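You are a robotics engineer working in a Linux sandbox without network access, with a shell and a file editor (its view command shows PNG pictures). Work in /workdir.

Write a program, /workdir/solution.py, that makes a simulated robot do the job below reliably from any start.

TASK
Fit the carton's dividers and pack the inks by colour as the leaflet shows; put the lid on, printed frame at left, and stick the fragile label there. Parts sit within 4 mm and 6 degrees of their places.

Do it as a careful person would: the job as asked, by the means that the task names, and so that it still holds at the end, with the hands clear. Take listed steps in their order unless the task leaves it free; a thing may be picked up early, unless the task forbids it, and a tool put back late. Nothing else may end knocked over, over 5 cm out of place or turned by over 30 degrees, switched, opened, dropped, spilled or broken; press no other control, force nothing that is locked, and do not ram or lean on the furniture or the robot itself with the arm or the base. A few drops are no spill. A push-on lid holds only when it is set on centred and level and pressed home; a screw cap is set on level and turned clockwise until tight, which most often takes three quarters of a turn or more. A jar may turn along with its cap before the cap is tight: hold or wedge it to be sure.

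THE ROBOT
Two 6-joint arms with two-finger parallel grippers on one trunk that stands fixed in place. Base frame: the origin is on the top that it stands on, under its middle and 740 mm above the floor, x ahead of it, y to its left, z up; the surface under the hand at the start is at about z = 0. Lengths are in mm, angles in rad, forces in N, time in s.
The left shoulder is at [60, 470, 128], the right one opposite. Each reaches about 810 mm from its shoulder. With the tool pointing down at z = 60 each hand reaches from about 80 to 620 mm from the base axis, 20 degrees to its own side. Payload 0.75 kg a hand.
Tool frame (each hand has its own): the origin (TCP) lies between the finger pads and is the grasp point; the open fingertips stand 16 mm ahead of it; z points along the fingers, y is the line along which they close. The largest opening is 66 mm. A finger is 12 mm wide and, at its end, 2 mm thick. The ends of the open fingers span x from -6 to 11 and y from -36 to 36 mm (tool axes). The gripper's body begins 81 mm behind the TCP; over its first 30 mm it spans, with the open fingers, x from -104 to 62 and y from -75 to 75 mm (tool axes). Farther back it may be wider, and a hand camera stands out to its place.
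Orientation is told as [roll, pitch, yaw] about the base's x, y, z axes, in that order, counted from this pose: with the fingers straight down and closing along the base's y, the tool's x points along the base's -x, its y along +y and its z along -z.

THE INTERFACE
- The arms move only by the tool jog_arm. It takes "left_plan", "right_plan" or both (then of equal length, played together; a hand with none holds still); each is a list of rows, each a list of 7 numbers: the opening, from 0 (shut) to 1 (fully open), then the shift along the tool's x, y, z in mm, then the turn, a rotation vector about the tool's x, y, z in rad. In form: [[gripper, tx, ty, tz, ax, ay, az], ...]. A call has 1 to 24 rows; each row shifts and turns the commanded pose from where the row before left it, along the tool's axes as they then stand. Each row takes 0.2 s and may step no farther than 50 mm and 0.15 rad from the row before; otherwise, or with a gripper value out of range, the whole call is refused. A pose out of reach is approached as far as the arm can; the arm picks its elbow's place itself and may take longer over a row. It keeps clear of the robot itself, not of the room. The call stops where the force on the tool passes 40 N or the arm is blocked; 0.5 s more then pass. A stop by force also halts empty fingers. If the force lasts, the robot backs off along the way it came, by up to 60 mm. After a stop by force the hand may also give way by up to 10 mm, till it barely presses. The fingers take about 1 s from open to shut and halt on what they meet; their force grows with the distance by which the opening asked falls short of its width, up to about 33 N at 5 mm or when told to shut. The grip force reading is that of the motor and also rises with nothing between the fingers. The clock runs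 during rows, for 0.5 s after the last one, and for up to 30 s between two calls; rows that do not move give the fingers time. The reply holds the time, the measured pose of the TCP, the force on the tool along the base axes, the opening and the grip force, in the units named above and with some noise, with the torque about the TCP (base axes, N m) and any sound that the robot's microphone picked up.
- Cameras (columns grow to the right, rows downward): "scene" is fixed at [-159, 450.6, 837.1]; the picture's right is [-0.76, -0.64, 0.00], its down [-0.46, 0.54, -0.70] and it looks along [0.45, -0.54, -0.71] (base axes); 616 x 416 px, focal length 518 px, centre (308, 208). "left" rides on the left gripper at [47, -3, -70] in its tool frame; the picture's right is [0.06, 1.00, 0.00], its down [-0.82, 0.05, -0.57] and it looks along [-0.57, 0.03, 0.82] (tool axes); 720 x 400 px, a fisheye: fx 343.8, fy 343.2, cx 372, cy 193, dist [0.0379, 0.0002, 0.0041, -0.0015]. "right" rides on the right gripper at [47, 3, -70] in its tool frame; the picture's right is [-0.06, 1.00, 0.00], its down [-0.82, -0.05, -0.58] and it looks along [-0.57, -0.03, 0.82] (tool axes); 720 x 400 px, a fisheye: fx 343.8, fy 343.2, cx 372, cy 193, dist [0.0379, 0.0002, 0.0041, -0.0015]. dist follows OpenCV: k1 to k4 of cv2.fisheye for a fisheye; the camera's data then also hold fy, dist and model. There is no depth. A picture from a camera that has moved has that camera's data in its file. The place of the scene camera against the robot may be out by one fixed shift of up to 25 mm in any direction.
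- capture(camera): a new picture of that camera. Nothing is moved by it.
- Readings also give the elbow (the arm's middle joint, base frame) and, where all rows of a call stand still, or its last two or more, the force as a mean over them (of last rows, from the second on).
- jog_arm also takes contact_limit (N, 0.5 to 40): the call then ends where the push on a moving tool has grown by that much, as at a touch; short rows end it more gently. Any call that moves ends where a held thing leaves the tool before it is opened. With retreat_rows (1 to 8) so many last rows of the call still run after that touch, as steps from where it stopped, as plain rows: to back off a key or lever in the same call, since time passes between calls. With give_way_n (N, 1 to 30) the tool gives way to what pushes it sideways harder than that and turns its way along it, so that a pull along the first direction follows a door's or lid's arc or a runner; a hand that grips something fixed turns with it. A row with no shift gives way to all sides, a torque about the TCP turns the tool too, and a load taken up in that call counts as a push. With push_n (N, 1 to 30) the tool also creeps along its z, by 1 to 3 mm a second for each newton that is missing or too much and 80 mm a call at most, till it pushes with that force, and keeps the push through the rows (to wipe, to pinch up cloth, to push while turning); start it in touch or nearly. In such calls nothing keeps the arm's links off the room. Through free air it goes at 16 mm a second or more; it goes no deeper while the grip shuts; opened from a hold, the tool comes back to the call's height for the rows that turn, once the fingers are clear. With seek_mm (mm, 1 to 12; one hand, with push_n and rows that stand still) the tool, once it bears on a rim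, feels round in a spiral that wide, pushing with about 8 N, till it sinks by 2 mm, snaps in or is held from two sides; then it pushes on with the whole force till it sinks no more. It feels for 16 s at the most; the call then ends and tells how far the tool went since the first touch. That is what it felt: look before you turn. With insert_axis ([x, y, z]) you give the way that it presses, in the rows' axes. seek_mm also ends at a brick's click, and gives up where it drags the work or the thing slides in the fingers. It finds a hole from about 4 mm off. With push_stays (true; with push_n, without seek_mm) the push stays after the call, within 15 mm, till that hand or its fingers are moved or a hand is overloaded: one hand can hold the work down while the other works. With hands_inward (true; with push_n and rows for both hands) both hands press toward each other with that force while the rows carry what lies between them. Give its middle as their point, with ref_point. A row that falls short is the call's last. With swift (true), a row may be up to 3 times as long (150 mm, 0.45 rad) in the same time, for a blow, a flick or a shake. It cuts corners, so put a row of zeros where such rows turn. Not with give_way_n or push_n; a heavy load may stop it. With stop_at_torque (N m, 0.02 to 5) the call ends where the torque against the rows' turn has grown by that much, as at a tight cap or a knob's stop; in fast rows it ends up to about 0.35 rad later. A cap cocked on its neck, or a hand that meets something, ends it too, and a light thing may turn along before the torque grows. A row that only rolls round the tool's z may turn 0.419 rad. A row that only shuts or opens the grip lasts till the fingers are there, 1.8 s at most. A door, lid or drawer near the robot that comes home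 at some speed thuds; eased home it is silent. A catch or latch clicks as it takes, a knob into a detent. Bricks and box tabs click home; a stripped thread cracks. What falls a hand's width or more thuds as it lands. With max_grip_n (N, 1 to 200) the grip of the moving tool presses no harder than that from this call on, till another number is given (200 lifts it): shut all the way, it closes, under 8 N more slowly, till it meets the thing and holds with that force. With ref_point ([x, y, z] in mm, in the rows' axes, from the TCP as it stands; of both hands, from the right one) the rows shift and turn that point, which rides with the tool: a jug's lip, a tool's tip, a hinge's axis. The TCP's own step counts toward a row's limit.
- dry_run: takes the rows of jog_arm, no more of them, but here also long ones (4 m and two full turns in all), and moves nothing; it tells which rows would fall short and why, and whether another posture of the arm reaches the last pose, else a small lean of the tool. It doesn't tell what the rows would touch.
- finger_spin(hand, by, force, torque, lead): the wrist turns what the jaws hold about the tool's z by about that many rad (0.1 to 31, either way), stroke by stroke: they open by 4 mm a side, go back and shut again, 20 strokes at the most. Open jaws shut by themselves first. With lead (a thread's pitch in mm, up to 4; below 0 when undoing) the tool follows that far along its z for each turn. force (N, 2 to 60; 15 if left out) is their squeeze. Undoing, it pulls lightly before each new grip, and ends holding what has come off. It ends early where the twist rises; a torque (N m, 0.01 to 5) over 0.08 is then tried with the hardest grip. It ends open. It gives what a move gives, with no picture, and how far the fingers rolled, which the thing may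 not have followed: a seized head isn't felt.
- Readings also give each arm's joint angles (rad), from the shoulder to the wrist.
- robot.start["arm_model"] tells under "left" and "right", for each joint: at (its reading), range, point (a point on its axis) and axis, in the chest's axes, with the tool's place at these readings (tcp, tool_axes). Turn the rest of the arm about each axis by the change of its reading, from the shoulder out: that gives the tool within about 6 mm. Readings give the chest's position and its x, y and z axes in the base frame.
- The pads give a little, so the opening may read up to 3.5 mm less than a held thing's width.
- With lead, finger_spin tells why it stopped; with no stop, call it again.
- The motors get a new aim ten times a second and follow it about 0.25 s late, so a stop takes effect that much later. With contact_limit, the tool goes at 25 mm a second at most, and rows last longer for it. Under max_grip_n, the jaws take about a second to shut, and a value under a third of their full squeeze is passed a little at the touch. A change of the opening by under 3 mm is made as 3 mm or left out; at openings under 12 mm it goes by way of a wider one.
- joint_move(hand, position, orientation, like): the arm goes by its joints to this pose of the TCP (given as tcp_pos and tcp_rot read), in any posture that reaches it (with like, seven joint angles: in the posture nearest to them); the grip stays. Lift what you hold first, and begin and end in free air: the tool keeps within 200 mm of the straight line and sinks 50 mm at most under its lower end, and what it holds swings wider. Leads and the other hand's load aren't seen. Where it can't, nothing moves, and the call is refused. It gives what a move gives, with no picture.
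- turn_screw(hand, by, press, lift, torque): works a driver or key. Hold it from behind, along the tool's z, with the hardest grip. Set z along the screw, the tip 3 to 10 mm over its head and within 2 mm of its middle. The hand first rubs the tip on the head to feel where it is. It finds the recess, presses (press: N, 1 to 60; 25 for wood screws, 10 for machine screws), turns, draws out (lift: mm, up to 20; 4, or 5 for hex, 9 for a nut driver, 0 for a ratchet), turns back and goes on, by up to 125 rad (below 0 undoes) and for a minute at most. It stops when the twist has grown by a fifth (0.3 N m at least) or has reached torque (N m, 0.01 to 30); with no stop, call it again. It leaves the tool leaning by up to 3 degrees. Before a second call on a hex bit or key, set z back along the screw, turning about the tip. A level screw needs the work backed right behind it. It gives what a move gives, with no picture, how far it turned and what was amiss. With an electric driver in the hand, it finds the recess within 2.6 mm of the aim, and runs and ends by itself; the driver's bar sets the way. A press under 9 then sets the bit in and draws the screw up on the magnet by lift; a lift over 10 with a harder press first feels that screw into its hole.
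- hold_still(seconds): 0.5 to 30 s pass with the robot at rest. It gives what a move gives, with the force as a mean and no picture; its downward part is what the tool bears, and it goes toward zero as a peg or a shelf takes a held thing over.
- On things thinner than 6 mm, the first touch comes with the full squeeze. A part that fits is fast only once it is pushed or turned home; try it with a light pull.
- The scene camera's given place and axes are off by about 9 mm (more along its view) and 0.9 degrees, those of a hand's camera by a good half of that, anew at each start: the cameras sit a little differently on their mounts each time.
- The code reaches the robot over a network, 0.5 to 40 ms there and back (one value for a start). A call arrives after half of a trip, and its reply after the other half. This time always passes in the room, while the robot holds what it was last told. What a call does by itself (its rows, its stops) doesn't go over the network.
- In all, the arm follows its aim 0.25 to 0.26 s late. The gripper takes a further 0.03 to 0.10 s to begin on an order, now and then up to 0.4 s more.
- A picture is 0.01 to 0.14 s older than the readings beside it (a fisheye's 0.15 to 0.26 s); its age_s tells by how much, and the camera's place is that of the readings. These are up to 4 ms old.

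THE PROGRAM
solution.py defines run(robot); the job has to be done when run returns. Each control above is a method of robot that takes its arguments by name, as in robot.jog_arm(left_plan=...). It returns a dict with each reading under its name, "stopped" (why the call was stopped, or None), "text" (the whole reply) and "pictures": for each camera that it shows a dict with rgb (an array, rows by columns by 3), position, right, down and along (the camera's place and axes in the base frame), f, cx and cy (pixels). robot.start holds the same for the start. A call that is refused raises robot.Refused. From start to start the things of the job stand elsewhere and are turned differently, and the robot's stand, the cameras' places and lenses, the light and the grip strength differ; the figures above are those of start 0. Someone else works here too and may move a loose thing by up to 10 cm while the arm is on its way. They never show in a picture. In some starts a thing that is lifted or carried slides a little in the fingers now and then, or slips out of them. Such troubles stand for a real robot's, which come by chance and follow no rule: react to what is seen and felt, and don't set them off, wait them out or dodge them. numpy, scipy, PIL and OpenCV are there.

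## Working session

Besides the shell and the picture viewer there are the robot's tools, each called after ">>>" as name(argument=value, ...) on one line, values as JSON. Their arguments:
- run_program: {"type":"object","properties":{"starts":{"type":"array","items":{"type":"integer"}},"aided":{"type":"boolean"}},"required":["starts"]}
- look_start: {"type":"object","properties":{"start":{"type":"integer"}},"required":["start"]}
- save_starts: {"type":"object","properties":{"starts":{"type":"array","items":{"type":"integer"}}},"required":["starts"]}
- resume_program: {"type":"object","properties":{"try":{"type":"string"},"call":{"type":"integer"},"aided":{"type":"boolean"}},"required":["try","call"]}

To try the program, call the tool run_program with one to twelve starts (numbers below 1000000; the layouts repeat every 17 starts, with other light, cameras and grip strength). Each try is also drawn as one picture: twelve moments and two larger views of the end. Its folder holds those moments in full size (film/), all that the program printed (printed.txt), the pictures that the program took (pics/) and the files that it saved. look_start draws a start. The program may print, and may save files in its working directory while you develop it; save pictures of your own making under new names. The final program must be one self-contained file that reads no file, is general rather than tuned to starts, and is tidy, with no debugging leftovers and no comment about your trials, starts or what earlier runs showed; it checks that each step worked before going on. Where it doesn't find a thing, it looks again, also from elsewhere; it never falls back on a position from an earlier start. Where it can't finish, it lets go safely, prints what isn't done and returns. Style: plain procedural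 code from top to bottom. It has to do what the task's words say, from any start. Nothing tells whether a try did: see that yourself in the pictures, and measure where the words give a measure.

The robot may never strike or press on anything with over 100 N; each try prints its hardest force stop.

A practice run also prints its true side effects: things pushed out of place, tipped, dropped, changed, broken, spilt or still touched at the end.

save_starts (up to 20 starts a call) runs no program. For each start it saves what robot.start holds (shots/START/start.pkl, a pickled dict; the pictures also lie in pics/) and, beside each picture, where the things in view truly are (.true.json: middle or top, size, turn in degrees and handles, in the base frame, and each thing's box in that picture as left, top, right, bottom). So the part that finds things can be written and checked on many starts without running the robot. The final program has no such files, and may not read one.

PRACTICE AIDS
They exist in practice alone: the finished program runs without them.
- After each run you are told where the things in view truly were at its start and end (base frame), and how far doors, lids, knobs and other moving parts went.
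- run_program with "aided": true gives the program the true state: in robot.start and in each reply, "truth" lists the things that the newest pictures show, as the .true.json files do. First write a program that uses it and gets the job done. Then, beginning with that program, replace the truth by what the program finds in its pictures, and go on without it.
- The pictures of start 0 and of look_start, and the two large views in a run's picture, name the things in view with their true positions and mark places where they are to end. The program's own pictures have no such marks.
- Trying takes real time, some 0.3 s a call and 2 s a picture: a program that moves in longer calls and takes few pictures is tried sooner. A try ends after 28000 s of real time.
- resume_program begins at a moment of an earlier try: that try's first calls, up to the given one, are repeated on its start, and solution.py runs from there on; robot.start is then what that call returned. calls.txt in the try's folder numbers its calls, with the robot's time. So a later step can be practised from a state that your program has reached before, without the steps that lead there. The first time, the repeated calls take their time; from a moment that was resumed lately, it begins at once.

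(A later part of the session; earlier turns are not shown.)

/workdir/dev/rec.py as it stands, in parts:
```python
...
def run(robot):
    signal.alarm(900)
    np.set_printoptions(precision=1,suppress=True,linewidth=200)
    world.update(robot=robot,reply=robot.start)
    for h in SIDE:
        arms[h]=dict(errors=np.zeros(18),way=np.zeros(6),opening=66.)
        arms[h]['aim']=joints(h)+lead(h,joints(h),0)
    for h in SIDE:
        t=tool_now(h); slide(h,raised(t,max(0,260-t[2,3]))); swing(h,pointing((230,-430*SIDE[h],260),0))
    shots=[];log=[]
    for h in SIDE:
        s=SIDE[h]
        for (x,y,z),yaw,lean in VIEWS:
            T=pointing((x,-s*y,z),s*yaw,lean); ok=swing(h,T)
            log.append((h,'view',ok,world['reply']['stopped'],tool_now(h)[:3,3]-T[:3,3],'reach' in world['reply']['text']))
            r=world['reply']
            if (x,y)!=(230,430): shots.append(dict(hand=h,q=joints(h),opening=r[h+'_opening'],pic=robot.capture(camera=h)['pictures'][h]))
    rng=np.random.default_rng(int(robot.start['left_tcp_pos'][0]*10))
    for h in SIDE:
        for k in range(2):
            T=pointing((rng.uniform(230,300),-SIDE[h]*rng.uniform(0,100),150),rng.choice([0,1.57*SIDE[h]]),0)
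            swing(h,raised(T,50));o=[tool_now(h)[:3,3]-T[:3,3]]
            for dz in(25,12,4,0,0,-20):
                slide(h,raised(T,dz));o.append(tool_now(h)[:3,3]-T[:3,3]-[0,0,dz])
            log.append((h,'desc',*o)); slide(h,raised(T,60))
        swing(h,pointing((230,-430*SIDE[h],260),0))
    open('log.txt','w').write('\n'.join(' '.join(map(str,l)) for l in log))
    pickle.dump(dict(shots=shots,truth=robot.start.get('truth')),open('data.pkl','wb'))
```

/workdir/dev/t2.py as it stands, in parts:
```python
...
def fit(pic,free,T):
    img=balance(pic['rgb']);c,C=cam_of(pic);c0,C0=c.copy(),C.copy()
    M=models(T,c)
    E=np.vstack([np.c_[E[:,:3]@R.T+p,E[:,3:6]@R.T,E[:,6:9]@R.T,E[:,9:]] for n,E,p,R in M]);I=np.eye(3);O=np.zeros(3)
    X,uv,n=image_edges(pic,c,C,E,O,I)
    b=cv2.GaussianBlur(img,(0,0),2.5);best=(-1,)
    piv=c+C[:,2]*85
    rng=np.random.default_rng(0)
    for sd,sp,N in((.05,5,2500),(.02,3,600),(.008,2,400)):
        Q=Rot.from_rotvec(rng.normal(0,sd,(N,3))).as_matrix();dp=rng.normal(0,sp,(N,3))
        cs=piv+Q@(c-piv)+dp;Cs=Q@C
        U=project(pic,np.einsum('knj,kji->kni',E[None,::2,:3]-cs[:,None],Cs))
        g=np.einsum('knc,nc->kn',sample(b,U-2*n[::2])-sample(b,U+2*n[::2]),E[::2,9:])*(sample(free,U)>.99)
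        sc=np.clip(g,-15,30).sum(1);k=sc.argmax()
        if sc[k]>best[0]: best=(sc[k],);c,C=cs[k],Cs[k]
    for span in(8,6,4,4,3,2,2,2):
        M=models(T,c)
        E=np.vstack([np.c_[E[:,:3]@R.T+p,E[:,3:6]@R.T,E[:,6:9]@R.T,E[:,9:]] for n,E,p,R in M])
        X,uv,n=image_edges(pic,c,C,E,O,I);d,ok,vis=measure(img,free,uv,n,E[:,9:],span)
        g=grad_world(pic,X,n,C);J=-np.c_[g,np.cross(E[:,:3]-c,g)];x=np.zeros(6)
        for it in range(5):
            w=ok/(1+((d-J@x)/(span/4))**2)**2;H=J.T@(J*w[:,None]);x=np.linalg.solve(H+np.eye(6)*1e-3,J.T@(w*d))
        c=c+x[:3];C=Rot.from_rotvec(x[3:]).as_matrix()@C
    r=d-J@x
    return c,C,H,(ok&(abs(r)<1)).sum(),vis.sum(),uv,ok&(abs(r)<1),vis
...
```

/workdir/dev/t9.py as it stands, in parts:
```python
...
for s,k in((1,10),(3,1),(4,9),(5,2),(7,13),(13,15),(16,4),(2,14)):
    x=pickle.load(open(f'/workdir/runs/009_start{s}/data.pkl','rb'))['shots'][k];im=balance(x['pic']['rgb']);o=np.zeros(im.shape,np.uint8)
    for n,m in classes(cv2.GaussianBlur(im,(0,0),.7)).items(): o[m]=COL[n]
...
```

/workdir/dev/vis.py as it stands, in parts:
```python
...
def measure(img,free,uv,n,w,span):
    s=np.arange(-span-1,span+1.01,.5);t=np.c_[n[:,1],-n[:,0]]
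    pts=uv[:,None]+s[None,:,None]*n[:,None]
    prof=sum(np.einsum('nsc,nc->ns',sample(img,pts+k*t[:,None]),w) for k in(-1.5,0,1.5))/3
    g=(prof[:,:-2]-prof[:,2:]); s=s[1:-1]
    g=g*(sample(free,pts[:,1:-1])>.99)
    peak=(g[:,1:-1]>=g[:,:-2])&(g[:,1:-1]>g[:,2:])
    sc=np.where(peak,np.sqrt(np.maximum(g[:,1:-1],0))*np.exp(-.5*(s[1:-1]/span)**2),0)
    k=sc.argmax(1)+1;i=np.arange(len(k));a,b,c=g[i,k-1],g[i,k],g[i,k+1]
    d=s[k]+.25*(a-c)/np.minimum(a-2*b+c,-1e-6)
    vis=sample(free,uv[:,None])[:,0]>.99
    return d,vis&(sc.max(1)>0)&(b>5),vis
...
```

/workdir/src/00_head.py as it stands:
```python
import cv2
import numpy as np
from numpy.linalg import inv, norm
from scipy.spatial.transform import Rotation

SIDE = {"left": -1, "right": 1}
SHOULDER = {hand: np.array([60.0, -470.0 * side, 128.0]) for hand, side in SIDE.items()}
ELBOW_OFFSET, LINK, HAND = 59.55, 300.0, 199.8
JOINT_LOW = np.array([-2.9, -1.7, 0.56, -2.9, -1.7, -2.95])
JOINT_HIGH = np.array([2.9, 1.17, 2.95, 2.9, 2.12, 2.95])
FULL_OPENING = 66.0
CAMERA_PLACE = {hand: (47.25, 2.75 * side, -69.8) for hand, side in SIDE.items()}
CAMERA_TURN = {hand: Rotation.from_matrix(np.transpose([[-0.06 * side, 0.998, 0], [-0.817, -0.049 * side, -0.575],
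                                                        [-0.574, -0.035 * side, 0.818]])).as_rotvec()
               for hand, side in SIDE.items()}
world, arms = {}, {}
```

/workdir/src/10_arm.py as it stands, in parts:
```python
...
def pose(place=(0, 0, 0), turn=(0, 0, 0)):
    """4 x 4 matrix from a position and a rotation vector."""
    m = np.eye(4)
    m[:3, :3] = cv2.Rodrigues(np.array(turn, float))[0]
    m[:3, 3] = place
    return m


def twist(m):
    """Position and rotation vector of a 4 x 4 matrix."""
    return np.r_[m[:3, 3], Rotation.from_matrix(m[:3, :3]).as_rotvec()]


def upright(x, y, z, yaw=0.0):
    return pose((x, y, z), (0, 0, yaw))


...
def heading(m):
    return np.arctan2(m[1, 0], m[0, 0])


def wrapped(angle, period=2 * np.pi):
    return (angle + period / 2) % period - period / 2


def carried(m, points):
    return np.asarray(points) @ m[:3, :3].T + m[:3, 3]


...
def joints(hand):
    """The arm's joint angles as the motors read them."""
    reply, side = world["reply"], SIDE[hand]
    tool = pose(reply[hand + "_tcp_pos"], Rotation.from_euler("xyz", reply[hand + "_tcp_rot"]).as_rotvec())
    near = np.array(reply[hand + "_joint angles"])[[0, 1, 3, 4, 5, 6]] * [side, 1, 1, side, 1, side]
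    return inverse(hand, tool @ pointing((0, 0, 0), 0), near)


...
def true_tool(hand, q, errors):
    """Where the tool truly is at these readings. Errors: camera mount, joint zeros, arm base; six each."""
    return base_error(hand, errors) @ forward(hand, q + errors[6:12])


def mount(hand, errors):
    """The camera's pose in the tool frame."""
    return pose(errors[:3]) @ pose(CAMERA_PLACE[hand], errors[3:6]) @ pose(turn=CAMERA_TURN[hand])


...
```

View /workdir/view/a.png

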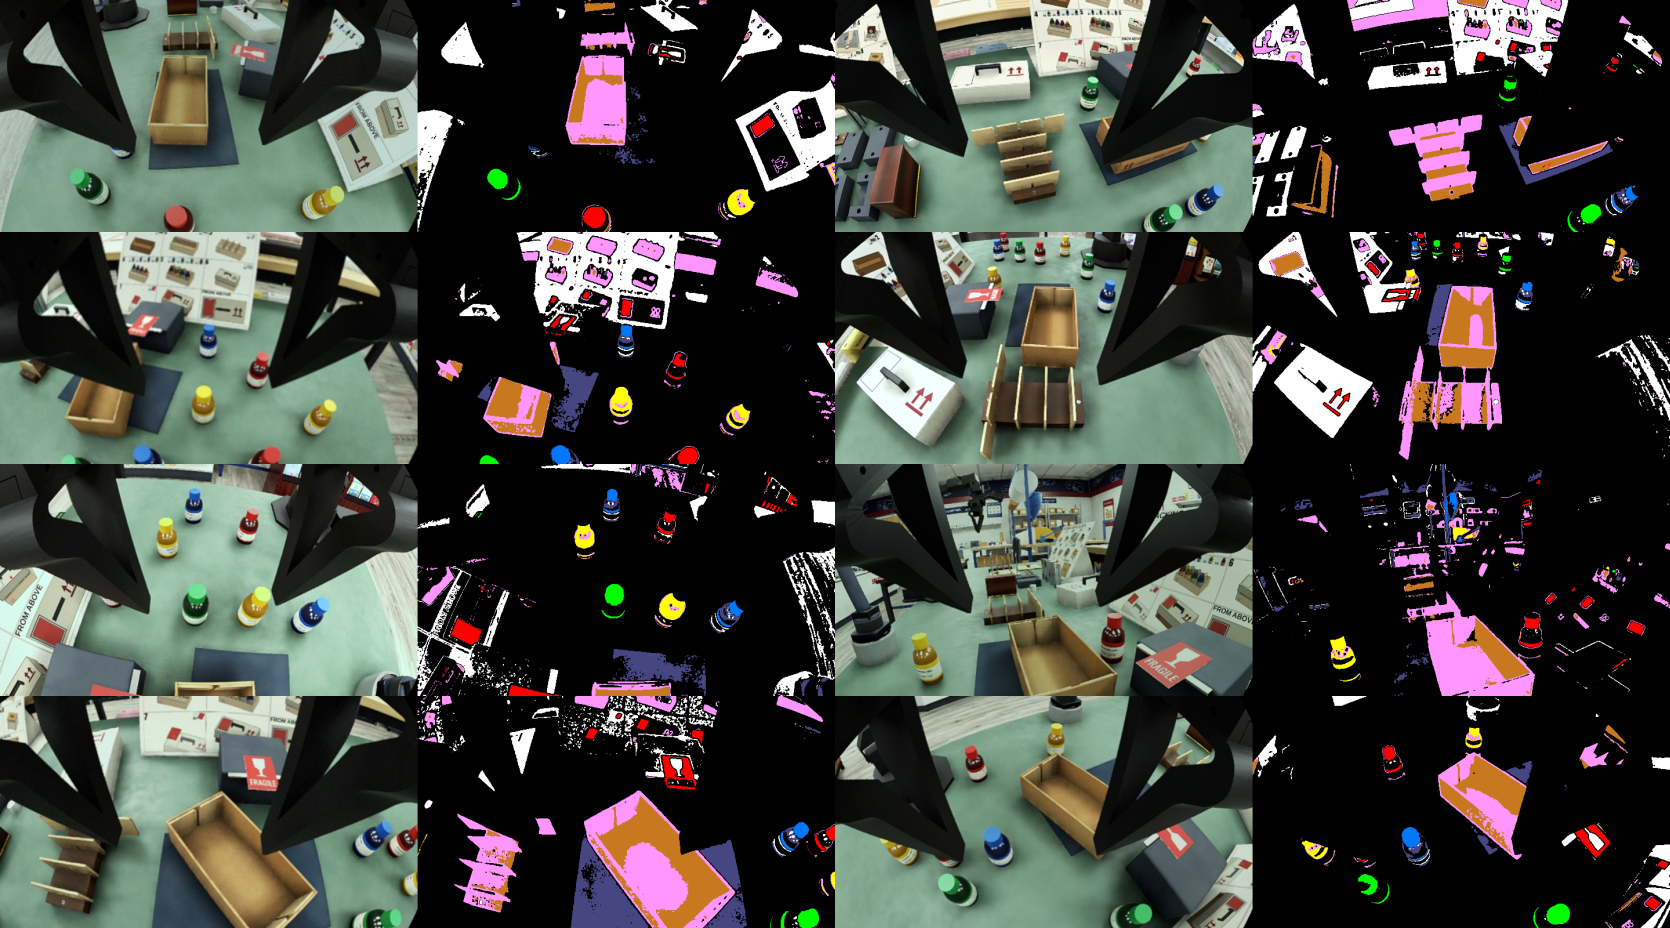

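```bash
cd /workdir/src && cat > 20_see.py <<'EOF'

# ---------------------------------------------------------------- pictures

def project(lens, points):
    """Pixels of points given in the camera's frame (fisheye)."""
    off_axis = np.hypot(points[..., 0], points[..., 1]) + 1e-9
    angle = np.arctan2(off_axis, points[..., 2])
    scale = angle * np.polyval([*lens["dist"][::-1], 1], angle ** 2) / off_axis
    return points[..., :2] * scale[..., None] * (lens["f"], lens["fy"]) + (lens["cx"], lens["cy"])


def sample(image, pixels):
    grid = pixels.reshape(len(pixels), -1, 2).astype(np.float32)
    return cv2.remap(image, grid, None, cv2.INTER_LINEAR).reshape(pixels.shape[:-1] + image.shape[2:])


def camera(shot):
    errors = arms[shot["hand"]]["errors"]
    return true_tool(shot["hand"], shot["q"], errors) @ mount(shot["hand"], errors)


def pixels_of(shot, points):
    return project(shot["lens"], carried(inv(camera(shot)), points))


def grid(xs, ys, z):
    return np.stack(np.broadcast_arrays(xs[:, None], ys[None, :], float(z)), -1)


def capture(hand):
    lens = world["robot"].capture(camera=hand)["pictures"][hand]
    return {"hand": hand, "q": joints(hand), "opening": world["reply"][hand + "_opening"], "lens": lens}


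def develop(shot):
    """Masks the hand's own fingers out and evens out the colours by those of the table."""
    lens, hand = shot["lens"], shot["hand"]
    rgb = np.asarray(lens["rgb"], np.float32)
    free = np.zeros(rgb.shape[:2], np.uint8)
    free[3:-3, 3:-3] = 1
    rim = np.vstack([np.linspace(a, b, 12) for a, b in zip(FINGER_RIM, FINGER_RIM[1:])])
    for side in (-1, 1):
        finger = (rim + (0, shot["opening"] / 2, 0)) * (1, side, 1)
        line = project(lens, carried(inv(mount(hand, arms[hand]["errors"])), finger))
        cv2.fillPoly(free, [np.vstack([line, (lens["cx"] + side * 900, 900)]).astype(np.int32)], 0)
    shot["free"] = cv2.erode(free, np.ones((5, 5), np.uint8)).astype(np.float32)
    spots = pixels_of(shot, grid(np.arange(100, 600, 5), np.arange(-560, 400, 5), 0))
    seen = sample(rgb, spots)[sample(shot["free"], spots) > 0.99]
    seen = seen[(seen[:, 1] > 1.04 * seen[:, 0]) & (seen[:, 1] > seen[:, 2]) & (seen[:, 1] > 50)]
    if len(seen) > 200:
        arms[hand]["gain"] = (TABLE_COLOUR / np.median(seen, 0)).astype(np.float32)
    shot["image"] = rgb * arms[hand]["gain"]
    return shot


def has_colour(image, colour):
    hue, saturation, value = np.moveaxis(cv2.cvtColor(image, cv2.COLOR_RGB2HSV), 2, 0)
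    mean_hue, hue_range, saturations, values = COLOURS[colour]
    return ((np.abs(wrapped(hue - mean_hue, 360)) <= hue_range) & (saturation >= saturations[0])
            & (saturation <= saturations[1]) & (value >= values[0]) & (value <= values[1]))


# ---------------------------------------------------------------- finding things roughly, by colour

def search(shots, thing, centre=(380, -50), reach=(330, 570), avoid=()):
    """Best upright pose of a thing by the outline of its colour, and how well that matches (up to 1)."""
    kind = KINDS[thing["kind"]]
    cell = kind["cell"]
    xs, ys = (np.arange(c - r, c + r, cell) for c, r in zip(centre, reach))
    votes, views = 0, 0
    for shot in shots:
        mask = has_colour(shot["image"], thing["colour"]).astype(np.float32)
        levels = [pixels_of(shot, grid(xs, ys, z)) for z in kind["levels"]]
        seen = np.min([sample(shot["free"], level) for level in levels], 0)
        votes += seen * (2 * np.min([sample(mask, level) for level in levels], 0) - 1)
        views += seen
    votes = (votes / np.maximum(views, min(len(shots), 3))).astype(np.float32)
    corners = [np.array([[-1, -1], [-1, 1], [1, 1], [1, -1]]) * (length / 2, width / 2) + (x, y)
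               for x, y, length, width in kind["plan"]]
    half = int(norm(corners, axis=2).max() / cell) + 7
    best = (None, -1)
    for yaw in np.radians(np.arange(0, kind["period"], 5)):
        turned = np.round(np.dot(corners, upright(0, 0, 0, yaw)[:2, :2].T)[..., ::-1] / cell + half).astype(np.int32)
        inside, hull = np.zeros((2, 2 * half + 1, 2 * half + 1), np.float32)
        cv2.fillPoly(inside, list(turned), 1)
        cv2.fillConvexPoly(hull, cv2.convexHull(np.vstack(turned)), 1)
        ring = cv2.dilate(hull, np.ones((9, 9))) - cv2.dilate(hull, np.ones((3, 3)))
        match = cv2.filter2D(votes, -1, inside / inside.sum() - ring / ring.sum(), borderType=cv2.BORDER_CONSTANT) / 2
        for x, y, radius in avoid:
            match[np.hypot(xs[:, None] - x, ys - y) < radius] = -1
        i, j = np.unravel_index(match.argmax(), match.shape)
        if match[i, j] > best[1]:
            best = (upright(xs[i], ys[j], kind["foot"], yaw), match[i, j])
    return best


# ---------------------------------------------------------------- finding things exactly, by their edges

def edge(start, end, outward, contrast, pitch=4.0):
    """Points along an edge, a row each: place, direction, outward side, and the colour mix that falls across it."""
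    length = norm(np.subtract(end, start))
    places = np.linspace(start, end, max(2, int(length / pitch)) + 2)[1:-1]
    return np.c_[places, np.tile(np.r_[np.subtract(end, start) / length, outward, contrast], (len(places), 1))]


def box_edges(eye, size, contrast, top_contrast=None, foot=0.0, bottom=True, pitch=4.0):
    """Silhouette of a box seen from eye, with the near edges of its top if these show."""
    low = np.array([[1, 1, 0], [-1, 1, 0], [-1, -1, 0], [1, -1, 0]]) * np.divide(size, 2) + UP * foot
    high, normals = low + UP * size[2], np.array([[0, 1, 0], [-1, 0, 0], [0, -1, 0], [1, 0, 0]])
    facing = np.sum((eye - high) * normals, 1) / norm(eye - high, axis=1)
    found = []
    for a in range(-1, 3):
        if facing[a] <= 0:
            found.append(edge(high[a], high[a + 1], normals[a], contrast, pitch))
        elif bottom:
            found.append(edge(low[a], low[a + 1], normals[a] - UP, contrast, pitch))
        if facing[a] > 0.15 and top_contrast is not None:
            found.append(edge(high[a], high[a + 1], normals[a], top_contrast, pitch))
        if facing[a] * facing[a - 1] < 0 and size[2] > 5:
            found.append(edge(low[a], high[a], normals[a] + normals[a - 1], contrast, pitch))
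    return np.vstack(found)


def round_edges(eye, radius, low, high, contrast, top=True):
    """Silhouette of an upright cylinder seen from eye."""
    distance, toward = np.hypot(*eye[:2]), np.arctan2(eye[1], eye[0])
    grazing = np.arccos(min(1, radius / distance))
    angles = toward + np.linspace(grazing, 2 * np.pi - grazing, 18)
    out = np.c_[np.cos(angles), np.sin(angles), 0 * angles]
    found = [edge(o * radius + UP * low, o * radius + UP * high, o, contrast, 2.5) for o in out[[0, -1]]]
    if top:
        found.append(np.c_[out * radius + UP * high, np.cross(UP, out), out, np.tile(contrast, (len(out), 1))])
    return np.vstack(found)


def divider_edges(eye, length):
    edges = box_edges(eye, (length, 3, 46), BRIGHT, BRIGHT, bottom=False, pitch=3.0)
    in_slot = (length > 100) & (np.abs(wrapped(edges[:, 0], PITCH)) < 6) & (np.abs(edges[:, 0]) < 60)
    ends = edges[:, 5] != 0
    edges[ends, 9:] = CARD
    return edges[~in_slot & ~(ends & (edges[:, 2] < 15))]


def outline(thing, eye):
    """The edges of a thing that show from eye, all in the thing's own frame."""
    kind = thing["kind"]
    if kind == "fingers":
        found = []
        for side in (-1, 1):
            a, b, c, d = (FINGER + (0, thing["opening"] / 2, 0)) * (1, side, 1)
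            found += [edge(a, b, (1, 0, 0), -BRIGHT, 2), edge(b, c, (0, -side, 0), -BRIGHT, 1),
                      edge(c, d, (0, -side, 0), -BRIGHT, 2)]
    elif kind == "carton":
        found = [box_edges(eye, CARTON, CARD, BRIGHT)]
        found += [edge((-85, s * 43.5, 55), (85, s * 43.5, 55), (0, -s, 0), BRIGHT) for s in (-1, 1)]
    elif kind == "rack":
        found = [divider_edges(eye - (0, y, 0), length) + np.eye(12)[1] * y for _, y, length, _ in KINDS[kind]["plan"]]
    elif kind in ("long divider", "short divider"):
        found = [divider_edges(eye, KINDS[kind]["plan"][0][2])]
    elif kind == "bottle":
        found = [round_edges(eye, 12, 60, 78, INK[thing["colour"]])]
    elif kind == "lid":
        found = [box_edges(eye, LID, WHITE, BRIGHT)]
    elif kind == "label":
        found = [box_edges(1000 * UP, LABEL, INK["red"], pitch=2.0)]
    else:
        found = [box_edges(1000 * UP, MAT, -BRIGHT)]
    return np.vstack(found)


def edge_pixels(shot, thing, seen_as):
    """The thing's edge points that can be seen, with their pixels and outward normals in the picture."""
    edges = outline(thing, inv(seen_as)[:3, 3])
    pixels, along, out = (project(shot["lens"], carried(seen_as, edges[:, :3] + 0.1 * step))
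                          for step in (0, edges[:, 3:6], edges[:, 6:9]))
    normals = (along - pixels)[:, ::-1] * (1, -1)
    normals *= (np.sign(np.sum(normals * (out - pixels), 1)) / (norm(normals, axis=1) + 1e-12))[:, None]
    shows = (sample(shot["free"], pixels) > 0.99) & (norm(along - pixels, axis=1) > 0.012)
    return edges[shows], pixels[shows], normals[shows], shows.mean()


def edge_offsets(shot, edges, pixels, normals, span):
    """How far along its normal the picture's edge lies from each point, and whether there is one."""
    steps = np.arange(-span - 1, span + 1.1, 0.5)
    line = pixels[:, None] + steps[:, None] * normals[:, None]
    across = (normals[:, ::-1] * (1, -1))[:, None]
    profile = np.einsum("nsc,nc->ns", sum(sample(shot["image"], line + k * across) for k in (-1.5, 0, 1.5)) / 3, edges[:, 9:])
    fall = (profile[:, :-2] - profile[:, 2:]) * (sample(shot["free"], line[:, 1:-1]) > 0.99)
    before, here, after, steps = fall[:, :-2], fall[:, 1:-1], fall[:, 2:], steps[2:-2]
    merit = (here >= before) * (here > after) * np.sqrt(np.maximum(here, 0)) * np.exp(-0.5 * (steps / span) ** 2)
    pick = np.arange(len(edges)), merit.argmax(1)
    between = 0.25 * (before - after)[pick] / np.minimum((before - 2 * here + after)[pick], -1e-6)
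    return steps[pick[1]] + between, (merit[pick] > 0) & (here[pick] > 4)


def sight(shot, thing, guess, spread, depth=0.0):
    """Fits a thing's edges in a picture, from a guess of its pose in the camera's frame that is good to
    spread (mm and rad in its own axes) and to the share depth of its distance. None if it is not there."""
    doubt = np.c_[np.diag(spread), depth * np.r_[inv(guess)[:3, 3], 0, 0, 0]]
    seen_as, chance = guess, np.random.default_rng(0)
    for blur, scale in ((4, 1), (3, 0.5), (2, 0.25), (1.2, 0.1)):
        edges, _, normals, _ = edge_pixels(shot, thing, seen_as)
        if len(edges) < 12:
            return None
        edges, normals = edges[::len(edges) // 100 + 1], normals[::len(edges) // 100 + 1]
        trials = np.vstack([np.zeros(6), scale * chance.normal(size=(500, 7)) @ doubt.T])
        points = edges[:, :3] + trials[:, None, :3] + np.cross(trials[:, None, 3:], edges[:, :3])
        pixels, image = project(shot["lens"], carried(seen_as, points)), cv2.GaussianBlur(shot["image"], (0, 0), blur)
        fall = np.einsum("knc,nc->kn", sample(image, pixels - blur * normals) - sample(image, pixels + blur * normals), edges[:, 9:])
        merit = np.sum(np.tanh(fall / 30) * (sample(shot["free"], pixels) > 0.99), 1)
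        seen_as = seen_as @ pose(*np.split(trials[merit.argmax()], 2))
    prior = block_diag(inv(doubt @ doubt.T), 1 / 0.4 ** 2)
    for span in (6, 4, 3, 2, 2):
        edges, pixels, normals, share = edge_pixels(shot, thing, seen_as)
        if len(edges) < 12:
            return None
        offsets, found = edge_offsets(shot, edges, pixels, normals, span)
        slopes = [np.sum((project(shot["lens"], carried(seen_as @ pose(*np.split(step, 2)), edges[:, :3])) - pixels) * normals, 1)
                  for step in 1e-4 * np.eye(6)]
        slopes = np.c_[np.transpose(slopes) / 1e-4, np.ones(len(edges))]
        so_far, step = np.r_[twist(inv(guess) @ seen_as), 0], np.zeros(7)
        for _ in range(4):
            weighted = slopes.T * found / (1 + (3 * (offsets - slopes @ step) / span) ** 2) ** 2
            step = np.linalg.solve(weighted @ slopes + prior, weighted @ offsets - prior @ so_far)
        seen_as = seen_as @ pose(step[:3], step[3:6])
    fit = np.mean(found & (np.abs(offsets - slopes @ step) < 1))
    covariance = inv(weighted @ slopes + np.diag([1e-4] * 3 + [1] * 3 + [prior[6, 6]]))[:6, :6]
    return {"shot": shot, "thing": thing, "seen_as": seen_as, "covariance": covariance, "fit": fit, "share": share}
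EOF
cat > 05_const.py <<'EOF'
UP = np.array([0.0, 0.0, 1.0])
FINGER = np.array([[16.5, 20.7, -27.5], [8.46, 0.15, 15.5], [-1.63, 0, 14.9], [-19.7, 5.05, -35]])
FINGER_RIM = np.array([[24, 130, -37], [21, 24, -37], [9, -0.3, 16], [-2, -0.5, 15], [-23, 5.5, -45], [-30, 7.5, -65]])
CARTON, LID, LABEL, MAT = (189, 93, 55), (198, 102, 50), (46, 74, 0.3), (245, 150, 3)
PITCH = 45.0
TABLE_COLOUR = np.array([123.0, 154.0, 134.0])
CARD, BRIGHT, WHITE = np.array([1, 0, -1.0]), np.array([0.7, 0.4, 0.1]), np.array([1, -0.9, 0.5])
INK = {"red": np.array([1, -0.5, -0.5]), "green": np.array([-0.8, 1.1, -0.3]),
       "blue": np.array([-0.8, -0.1, 1]), "yellow": np.array([0.6, 0.6, -1])}
COLOURS = {"card": (35, 22, (0.2, 0.78), (30, 400)), "white": (0, 180, (0, 0.12), (120, 500)),
           "navy": (212, 25, (0.15, 0.7), (20, 130)), "red": (0, 16, (0.3, 1), (70, 500)),
           "green": (138, 20, (0.36, 1), (70, 500)), "blue": (213, 16, (0.4, 1), (100, 500)),
           "yellow": (53, 14, (0.4, 1), (85, 500))}
KINDS = {
    "carton": {"plan": [(0, 0, 189, 93)], "foot": 3, "levels": (5, 56), "period": 180, "cell": 4},
    "rack": {"plan": [(0, 0, 181, 3), (0, -38, 85, 3), (0, -76, 85, 3), (0, -114, 85, 3)], "foot": 6,
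             "levels": (15, 45), "period": 360, "cell": 4},
    "lid": {"plan": [(0, 0, 198, 102)], "foot": 0, "levels": (3, 48), "period": 180, "cell": 4},
    "label": {"plan": [(0, 0, 46, 74)], "foot": 75.3, "levels": (75,), "period": 180, "cell": 2},
    "mat": {"plan": [(0, 0, 245, 150)], "foot": 0, "levels": (3,), "period": 180, "cell": 4},
    "bottle": {"plan": [(0, 0, 16, 16)], "foot": 0, "levels": (63, 75), "period": 1, "cell": 2.5},
}
EOF
sed -i 's/^from scipy.spatial.transform import Rotation/from scipy.linalg import block_diag\nfrom scipy.optimize import least_squares\nfrom scipy.spatial.transform import Rotation/' 00_head.py
cat > 30_cal.py <<'EOF'

# ---------------------------------------------------------------- calibration

def misfit(sighting, expected):
    """A sighting's distance from the pose expected in the camera's frame, in standard deviations."""
    if "weight" not in sighting:
        turn = sighting["seen_as"][:3, :3].T
        sway = np.r_[np.cross(inv(sighting["seen_as"])[:3, 3], turn.T).T, turn] * 0.002
        sighting["weight"] = inv(np.linalg.cholesky(sighting["covariance"] + sway @ sway.T + np.diag([0.3] * 3 + [4e-6] * 3)))
    return sighting["weight"] @ twist(inv(sighting["seen_as"]) @ expected)


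def calibrate(sightings, things):
    """Finds the arms' errors, and the places of the things, that agree best with all sightings."""
    before = [thing["pose"] for thing in things]

    def residuals(values):
        for hand, errors in zip(SIDE, np.split(values[:36], 2)):
            arms[hand]["errors"] = errors * ERROR_SPREAD
        for thing, old, (x, y, yaw) in zip(things, before, values[36:].reshape(-1, 3)):
            thing["pose"] = old @ upright(10 * x, 10 * y, 0, 0.05 * yaw)
        found = [values[:36], 0.1 * values[36:]]
        for sighting in sightings:
            shot = sighting["shot"]
            if sighting["thing"]["kind"] == "fingers":
                expected = inv(mount(shot["hand"], arms[shot["hand"]]["errors"]))
            else:
                expected = inv(camera(shot)) @ sighting["thing"]["pose"]
            found.append(misfit(sighting, expected))
        return np.concatenate(found)

    values = np.r_[arms["left"]["errors"] / ERROR_SPREAD, arms["right"]["errors"] / ERROR_SPREAD, np.zeros(3 * len(things))]
    for loss in ("soft_l1", "cauchy"):
        values = least_squares(residuals, values, loss=loss, f_scale=2.5, max_nfev=12, diff_step=None, ftol=1e-3).x
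    return residuals(values)[len(values):].reshape(-1, 6)


def sight_fingers(shots):
    """The fingers stand still in a hand's pictures, so they show cleanly in the mean of these."""
    hand = shots[0]["hand"]
    image = np.minimum(np.mean([shot["lens"]["rgb"] for shot in shots], 0), 90).astype(np.float32)
    shot = dict(shots[0], image=image, free=np.pad(np.ones_like(image[3:-3, 3:-3, 0]), 3))
    fingers = {"kind": "fingers", "opening": shot["opening"]}
    return sight(shot, fingers, inv(mount(hand, arms[hand]["errors"])), (7, 7, 7, 0.02, 0.02, 0.02))
EOF
cat >> 05_const.py <<'EOF'
ERROR_SPREAD = np.array([7, 7, 7, .015, .015, .015, .015, .015, .015, .05, .05, .05, 5, 5, 4, .004, .004, .004])
EOF
cat > /workdir/dev/off.py <<'EOF'
import pickle,sys,time,glob
exec(''.join(open(f).read() for f in sorted(glob.glob('/workdir/src/[0-3]*.py'))))
np.set_printoptions(precision=2,suppress=True,linewidth=220)
def load(s):
    D=pickle.load(open(glob.glob(f'/workdir/runs/*_start{s}/data.pkl')[-1] if isinstance(s,str) else f'/workdir/runs/009_start{s}/data.pkl','rb'))
    for h in SIDE: arms[h]=dict(errors=np.zeros(18),gain=np.ones(3,np.float32))
    for x in D['shots']: x['lens']=x.pop('pic')
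    return D['shots'],D['truth']
def draw(shot,sightings,scale=2):
    im=cv2.resize(shot['image'].clip(0,255).astype(np.uint8),None,fx=scale,fy=scale,interpolation=cv2.INTER_CUBIC)
    for g in sightings:
        e,p,n,_=edge_pixels(shot,g['thing'],g['seen_as'])
        if len(e)<2: continue
        o,f=edge_offsets(shot,e,p,n,2)
        for u,k in zip(p,f&(abs(o)<1)): cv2.circle(im,tuple(((u+.5)*scale-.5).round().astype(int).tolist()),1,(255,0,255) if k else (0,255,255),-1)
    return im[::-1,::-1]
def show(ims,cols,scale=1,name='a'):
    ims=[cv2.resize(i,None,fx=scale,fy=scale,interpolation=cv2.INTER_AREA) for i in ims]
    while len(ims)%cols: ims.append(ims[0]*0)
    cv2.imwrite(f'/workdir/view/{name}.png',np.vstack([np.hstack(ims[k:k+cols]) for k in range(0,len(ims),cols)])[...,::-1])
EOF
cat > /workdir/dev/u1.py <<'EOF'
exec(open('/workdir/dev/off.py').read())
for s in (1,2,3,4,5,7,13,16):
    shots,T=load(s);t0=time.time()
    F=[sight_fingers([x for x in shots if x['hand']==h]) for h in SIDE]
    calibrate(F,[])
    print(s,[(round(f['fit'],2),arms[f['shot']['hand']]['errors'][:6]*[1,1,1,100,100,100]) for f in F],round(time.time()-t0,1))
    carton=dict(kind='carton',colour='card');o=[]
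    for x in shots:
        develop(x);p,m=search([x],carton);g=sight(x,carton,inv(camera(x))@p,(8,8,3,.06,.06,.08),.08)
        o.append('%.2f'%m+(':%.2f/%.1f'%(g['fit'],g['share']) if g else ''))
    print('  ',' '.join(o),round(time.time()-t0,1))
EOF
cd /workdir/dev; python3 u1.py
```

```text
1 [(np.float64(1.0), array([-9.49, -1.16,  8.09,  0.04, -0.15,  0.54])), (np.float64(1.0), array([ 5.24, -0.05, -4.28,  0.55, -0.01,  1.42]))] 0.3
   0.32:1.00/0.4 0.40:0.35/1.0 0.94:1.00/1.0 0.90:1.00/1.0 0.72:1.00/0.9 0.27:0.10/0.5 0.34:0.23/0.9 0.87:0.98/1.0 0.41:0.98/0.5 0.51:1.00/0.7 0.88:0.99/1.0 0.88:0.99/0.9 0.75:1.00/0.9 0.30:0.99/0.4 0.26:0.05/0.4 0.79:0.97/1.0 3.4
2 [(np.float64(1.0), array([  1.92,   4.03, -14.65,  -0.46,  -0.25,  -0.79])), (np.float64(1.0), array([-2.65, -3.26, -3.4 ,  0.47,  0.05, -0.14]))] 0.3
   0.27:0.14/0.7 0.50:0.29/1.0 0.75:0.95/1.0 0.46:1.00/0.5 0.42:1.00/0.5 0.38:0.23/0.9 0.35:0.36/0.6 0.46:0.96/0.8 0.45:0.44/0.7 0.91:1.00/1.0 0.77:1.00/0.8 0.56:1.00/0.7 0.60:1.00/0.7 0.73:1.00/0.8 0.68:1.00/0.7 0.52:1.00/0.6 3.4
3 [(np.float64(1.0), array([-4.49, -1.45,  0.6 , -0.09,  0.69, -0.47])), (np.float64(1.0), array([-1.76,  3.21, -3.15, -0.07, -0.06, -0.12]))] 0.2
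   0.27:0.44/0.5 0.49:0.45/1.0 0.85:0.99/1.0 0.82:1.00/0.8 0.62:1.00/0.8 0.34:0.16/0.9 0.38:0.23/0.7 0.85:0.97/1.0 0.43:1.00/0.6 0.60:0.98/0.7 0.89:1.00/1.0 0.78:1.00/0.9 0.77:1.00/0.9 0.51:0.99/0.6 0.45:0.60/0.6 0.72:0.53/0.9 3.3
4 [(np.float64(1.0), array([ 7.13, -0.76, -2.75, -0.38, -0.94, -0.64])), (np.float64(1.0), array([ 0.88,  2.74, -7.39, -0.61, -0.69, -0.12]))] 0.2
   0.59:1.00/0.6 0.63:1.00/0.8 0.87:1.00/1.0 0.80:1.00/0.9 0.91:1.00/1.0 0.35:1.00/0.4 0.42:0.32/1.0 0.70:0.99/1.0 0.26:0.10/0.7 0.44:1.00/0.5 0.84:1.00/1.0 0.78:0.98/0.9 0.58:0.99/0.6 0.26:0.04/0.4 0.32:0.62/0.3 0.55:0.40/1.0 3.1
5 [(np.float64(1.0), array([ 1.73, -3.32,  1.42, -0.54,  0.15,  0.59])), (np.float64(1.0), array([-4.12, -0.27, -2.06,  0.16,  0.06,  0.2 ]))] 0.2
   0.54:0.97/0.8 0.40:0.26/1.0 0.93:0.99/1.0 0.91:1.00/0.9 0.60:1.00/0.8 0.31:0.25/0.9 0.37:0.24/0.7 0.79:0.96/1.0 0.31:0.53/0.5 0.54:0.98/0.6 0.78:1.00/1.0 0.74:1.00/1.0 0.69:1.00/0.9 0.41:1.00/0.5 0.39:0.28/0.5 0.61:1.00/0.9 3.0
7 [(np.float64(1.0), array([-4.64,  0.4 , -4.96, -0.67, -0.11, -0.53])), (np.float64(1.0), array([ 6.67,  6.42, -4.23, -0.33,  0.01,  0.7 ]))] 0.3
   0.32:0.18/0.6 0.53:0.99/0.6 0.84:1.00/1.0 0.92:0.96/1.0 0.81:1.00/0.9 0.40:1.00/0.5 0.45:0.41/1.0 0.74:1.00/1.0 0.49:0.98/0.7 0.26:0.11/0.5 0.73:1.00/1.0 0.55:0.94/0.8 0.62:0.97/0.8 0.26:0.09/0.4 0.26:0.11/0.7 0.48:0.96/0.9 3.1
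13 [(np.float64(1.0), array([ 2.79, -3.9 , -6.09, -0.94, -0.5 , -0.29])), (np.float64(1.0), array([ 6.44,  0.64, -3.62,  0.89,  0.19,  0.23]))] 0.2
   0.30:0.37/1.0 0.44:0.31/1.0 0.78:1.00/1.0 0.39:0.23/0.8 0.35:1.00/0.6 0.33:0.12/0.9 0.32:0.39/0.6 0.76:0.77/0.9 0.37:0.98/0.5 0.89:1.00/0.9 0.79:1.00/1.0 0.76:1.00/0.8 0.64:0.96/0.6 0.86:1.00/1.0 0.46:0.94/0.5 0.58:0.62/0.9 2.8
16 [(np.float64(1.0), array([-3.02, -5.89,  5.84, -0.48, -0.21,  0.18])), (np.float64(1.0), array([-4.74,  1.02,  2.57, -0.35, -0.48, -0.68]))] 0.2
   0.54:1.00/0.7 0.58:0.96/0.7 0.95:0.97/1.0 0.97:0.96/1.0 0.79:1.00/0.8 0.29:0.10/0.5 0.44:1.00/0.5 0.71:0.97/0.8 0.33:1.00/0.4 0.50:0.98/0.7 0.90:0.98/1.0 0.83:0.94/1.0 0.65:1.00/0.7 0.26:0.04/0.3 0.37:1.00/0.4 0.61:1.00/0.8 3.1
```

```bash
cd /workdir/dev; cat > u2.py <<'EOF'
exec(open('/workdir/dev/off.py').read())
def good(g): return g is not None and g['fit']>.85 and g['share']>.35
def level(m,kind): return upright(m[0,3],m[1,3],KINDS[kind]['foot'],heading(m))
ims=[];keep={}
for s in (1,2,3,4,5,7,13,16):
    shots,T=load(s);t0=time.time()
    F=[sight_fingers([x for x in shots if x['hand']==h]) for h in SIDE]
    calibrate(F,[])
    carton=dict(kind='carton',colour='card');G=[]
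    for x in shots:
        develop(x);p,m=search([x],carton)
        if 'pose' in carton and abs(wrapped(heading(p)-heading(carton['pose'])))>1.57: p=p@upright(0,0,0,np.pi)
        g=sight(x,carton,inv(camera(x))@p,(8,8,3,.06,.06,.08),.08)
        if good(g): G.append(g);carton.setdefault('pose',p)
    r=calibrate(F+G,[carton]);print(s,len(G),'rms',np.sqrt((r**2).mean()).round(2),round(time.time()-t0,1))
    for x in shots: develop(x)
    things=[carton]+[dict(kind=k,colour=c) for k,c in(('rack','card'),('lid','white'),('label','red'),('mat','navy'))]
    for t in things[1:]:
        t['pose'],t['m']=search(shots,t,avoid=[(*carton['pose'][:2,3],100)] if t['kind']=='rack' else ())
    G=[sight(x,t,inv(camera(x))@t['pose'],(5,5,3,.015,.015,.05),.01) for x in shots for t in things[:4]]
    print('   fits',[(t['kind'],round(float(t.get('m',0)),2),' '.join('%d'%(g['fit']*100) for g in G if g and g['thing'] is t and g['share']>.35)) for t in things])
    G=[g for g in G if good(g)]
    r=calibrate(F+G,things[:4]);print('   rms',np.sqrt((r**2).mean()).round(2),[ (k,np.sqrt(np.mean([x**2 for x,g in zip(r,F+G) if g['thing']['kind']==k] or [0])).round(1)) for k in('fingers','carton','rack','lid','label')],round(time.time()-t0,1))
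    o=[]
    for t,n in zip(things,('shallow carton','long divider','carton lid','fragile label')):
        u=[x for x in T if x['name']==n]
        if u: o.append(np.r_[t['pose'][:2,3]-u[0]['centre'][:2],wrapped(np.degrees(heading(t['pose']))-u[0]['yaw'],180)].round(1))
    print('   err',*o,'mat',things[4]['pose'][:2,3],np.degrees(heading(things[4]['pose'])).round())
    B=[]
    for c in INK:
        av=[(*things[3]['pose'][:2,3],55)]
        for k in range(3):
            p,m=search(shots,dict(kind='bottle',colour=c),(330,-200),(280,420),avoid=av);av.append((*p[:2,3],30))
            u=[norm(p[:2,3]-x['centre'][:2]) for x in T if x['name'].startswith(c)];B.append('%s%.2f(%.0f)'%(c[0],m,min(u or [-1])))
    print('   ',*B,round(time.time()-t0,1))
    keep[s]=(dict((h,dict(arms[h])) for h in SIDE),[t['pose'] for t in things])
    if s in(2,7):
        for k in(1,2,9): ims.append(draw(shots[k],[g for g in G if g['shot'] is shots[k]]))
pickle.dump(keep,open('cal9.pkl','wb'))
show(ims,2,.6)
EOF
python3 u2.py
```

```text
1 12 rms 0.92 4.5
   fits [('carton', 0.0, '100 100 99 99 100 100 98 98 99 99 98 100 98 98'), ('rack', 0.61, '25 22 25 18 24 33 20 20 3 16 29 35'), ('lid', 0.62, '97 100 99 100 86 76'), ('label', 0.65, '99 100 100 100 100 98 100 100 96'), ('mat', 0.29, '')]
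   rms 0.43 [('fingers', np.float64(0.3)), ('carton', np.float64(0.5)), ('rack', np.float64(0.0)), ('lid', np.float64(0.5)), ('label', np.float64(0.3))] 11.3
   err [-4.9 -2.7 -0.4] [ -98. -347.   80.] [-4.4 -3.2 -0.6] [-5.3 -3.1  0. ] mat [538.  56.] 170.0
    r0.85(6) r0.64(395) r0.60(10) g0.71(6) g0.70(5) g0.14(381) b0.85(8) b0.77(7) b0.14(304) y0.45(10) y0.32(10) y0.20(255) 14.5
2 11 rms 0.64 4.6
   fits [('carton', 0.0, '95 100 100 95 100 100 100 100 99 100 99 100'), ('rack', 0.67, '100 98 98 99 99 98 98 99 97 98 98 23'), ('lid', 0.69, '98 100 99 100 100 87 92 85'), ('label', 0.64, '100 100 100 100 100 97 100'), ('mat', 0.5, '')]
   rms 0.57 [('fingers', np.float64(0.4)), ('carton', np.float64(0.8)), ('rack', np.float64(0.5)), ('lid', np.float64(0.5)), ('label', np.float64(0.3))] 13.6
   err [-0.4 -5.2 -0.2] [ 3.1 -4.6 -0.6] [ 5.7 -6.8 -0.2] [ 0.4 -5.9 -1. ] mat [306. -72.] 85.0
    r0.72(4) r0.63(2) r0.42(448) g0.89(7) g0.75(5) g0.12(302) b0.75(6) b0.63(6) b0.12(252) y0.76(3) y0.67(5) y0.20(30) 17.0
3 10 rms 0.45 4.4
   fits [('carton', 0.0, '99 99 100 97 100 98 100 100 100 99 100 100'), ('rack', 0.65, '98 99 99 98 98 99 99 100 27'), ('lid', 0.67, '100 100 100 99 100 92 99 100 100 92 78'), ('label', 0.7, '100 98 100 100 100 100 100 100'), ('mat', 0.38, '')]
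   rms 0.41 [('fingers', np.float64(0.5)), ('carton', np.float64(0.5)), ('rack', np.float64(0.4)), ('lid', np.float64(0.4)), ('label', np.float64(0.4))] 13.4
   err [-3.6  2.4  0.2] [-5.1  3.4  0.4] [-5.5  4.7  0.1] [-3.   3.1  0.2] mat [ 562. -104.] 5.0
    r0.77(1) r0.71(5) r0.50(373) g0.71(7) g0.68(2) g0.12(439) b0.85(4) b0.82(3) b0.12(338) y0.83(3) y0.80(4) y0.22(256) 16.9
4 11 rms 1.54 4.7
   fits [('carton', 0.0, '100 100 99 100 100 100 99 100 100 98 100 94'), ('rack', 0.58, '99 98 99 99 98 99 91 18'), ('lid', 0.5, '82 95 98 100 92 75'), ('label', 0.65, '100 100 100 100 100 89 99 100 100 96'), ('mat', 0.38, '')]
   rms 0.73 [('fingers', np.float64(0.6)), ('carton', np.float64(1.0)), ('rack', np.float64(0.5)), ('lid', np.float64(0.4)), ('label', np.float64(0.6))] 13.0
   err [-3.5 -3.7 -0. ] [-4.3 -3.5  0.1] [-4.2 -3.3  0.1] [-3.1 -4.2 -0.2] mat [306.  28.] 90.0
    r0.81(3) r0.81(4) r0.70(331) g0.85(7) g0.61(6) g0.11(366) b0.86(4) b0.86(5) b0.11(271) y0.81(4) y0.79(5) y0.21(265) 16.4
5 11 rms 0.53 4.2
   fits [('carton', 0.0, '97 98 99 100 100 95 98 97 100 99 100 100 100 100'), ('rack', 0.58, '19 21 22 24 21 16 28 17 10 12 17 23 30 25'), ('lid', 0.61, '99 95 99 97 95 89 91 100 100 97 64 72'), ('label', 0.63, '100 100 100 93 99 100 100 100 100 100'), ('mat', 0.39, '')]
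   rms 0.51 [('fingers', np.float64(0.5)), ('carton', np.float64(0.6)), ('rack', np.float64(0.0)), ('lid', np.float64(0.5)), ('label', np.float64(0.4))] 12.2
   err [-0.4  1.6  0. ] [ -90. -271.  -90.] [ 1.   1.1 -0.5] [-0.3  1.2  0.2] mat [ 306. -120.] 90.0
    r0.78(2) r0.60(353) r0.50(3) g0.79(3) g0.77(4) g0.15(211) b0.82(3) b0.72(1) b0.15(256) y0.65(7) y0.60(4) y0.16(335) 15.7
7 11 rms 0.6 4.4
   fits [('carton', 0.0, '100 99 100 95 100 100 98 96 100 93 98 95'), ('rack', 0.61, '24 20 14 23 28 28 19 20 33'), ('lid', 0.42, '97 95 84 65'), ('label', 0.58, '100 100 99 98 93 100 96 90 92'), ('mat', 0.4, '')]
   rms 0.74 [('fingers', np.float64(0.4)), ('carton', np.float64(0.7)), ('rack', np.float64(0.0)), ('lid', np.float64(0.4)), ('label', np.float64(0.9))] 11.0
   err [-6.1  6.3  0.3] [ -20. -325.  -80.] [-9.3  8.2  0.8] [-5.7  7.   0.4] mat [250.  36.] 90.0
    r0.67(8) r0.61(235) r0.58(9) g0.76(9) g0.63(6) g0.16(449) b0.85(7) b0.71(6) b0.16(225) y0.36(17) y0.32(4) y0.20(163) 14.4
13 9 rms 0.42 4.1
   fits [('carton', 0.0, '100 100 100 100 96 98 100 100 99 96 100 93 100'), ('rack', 0.61, '26 26 27 27 25 14 19 18 10 14 11'), ('lid', 0.51, '97 98 98 92 100 82 98 91 93 81 72'), ('label', 0.63, '100 93 100 100 100 100 100 100'), ('mat', 0.41, '')]
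   rms 0.49 [('fingers', np.float64(0.5)), ('carton', np.float64(0.5)), ('rack', np.float64(0.0)), ('lid', np.float64(0.5)), ('label', np.float64(0.4))] 11.5
   err [ 2.8 -0.8 -0.2] [ -26. -159.  -90.] [ 4.5 -0.8  0. ] [ 2.8 -1.4 -0.6] mat [ 306. -120.] 90.0
    r0.83(2) r0.71(4) r0.43(152) g0.74(2) g0.37(9) g0.17(21) b0.81(2) b0.80(3) b0.15(315) y0.71(3) y0.64(4) y0.19(184) 14.7
16 14 rms 0.9 3.8
   fits [('carton', 0.0, '100 96 97 96 100 100 96 100 97 96 93 100 100 100'), ('rack', 0.57, '96 98 98 99 98 98 98 95 98 100 92'), ('lid', 0.59, '97 99 100 89 91 100 84 64'), ('label', 0.64, '100 100 100 98 100 100 100 100 100 100'), ('mat', 0.37, '')]
   rms 0.79 [('fingers', np.float64(0.6)), ('carton', np.float64(1.0)), ('rack', np.float64(0.6)), ('lid', np.float64(0.9)), ('label', np.float64(0.5))] 11.1
   err [-0.8 -1.3  0.5] [-0.9 -0.7  0. ] [-0.6 -0.8  0.1] [-0.6 -0.9 -0. ] mat [254. -20.] 90.0
    r0.74(4) r0.74(0) r0.70(429) g0.82(2) g0.81(3) g0.11(378) b0.88(0) b0.68(4) b0.11(386) y0.76(2) y0.70(1) y0.16(374) 13.9
```

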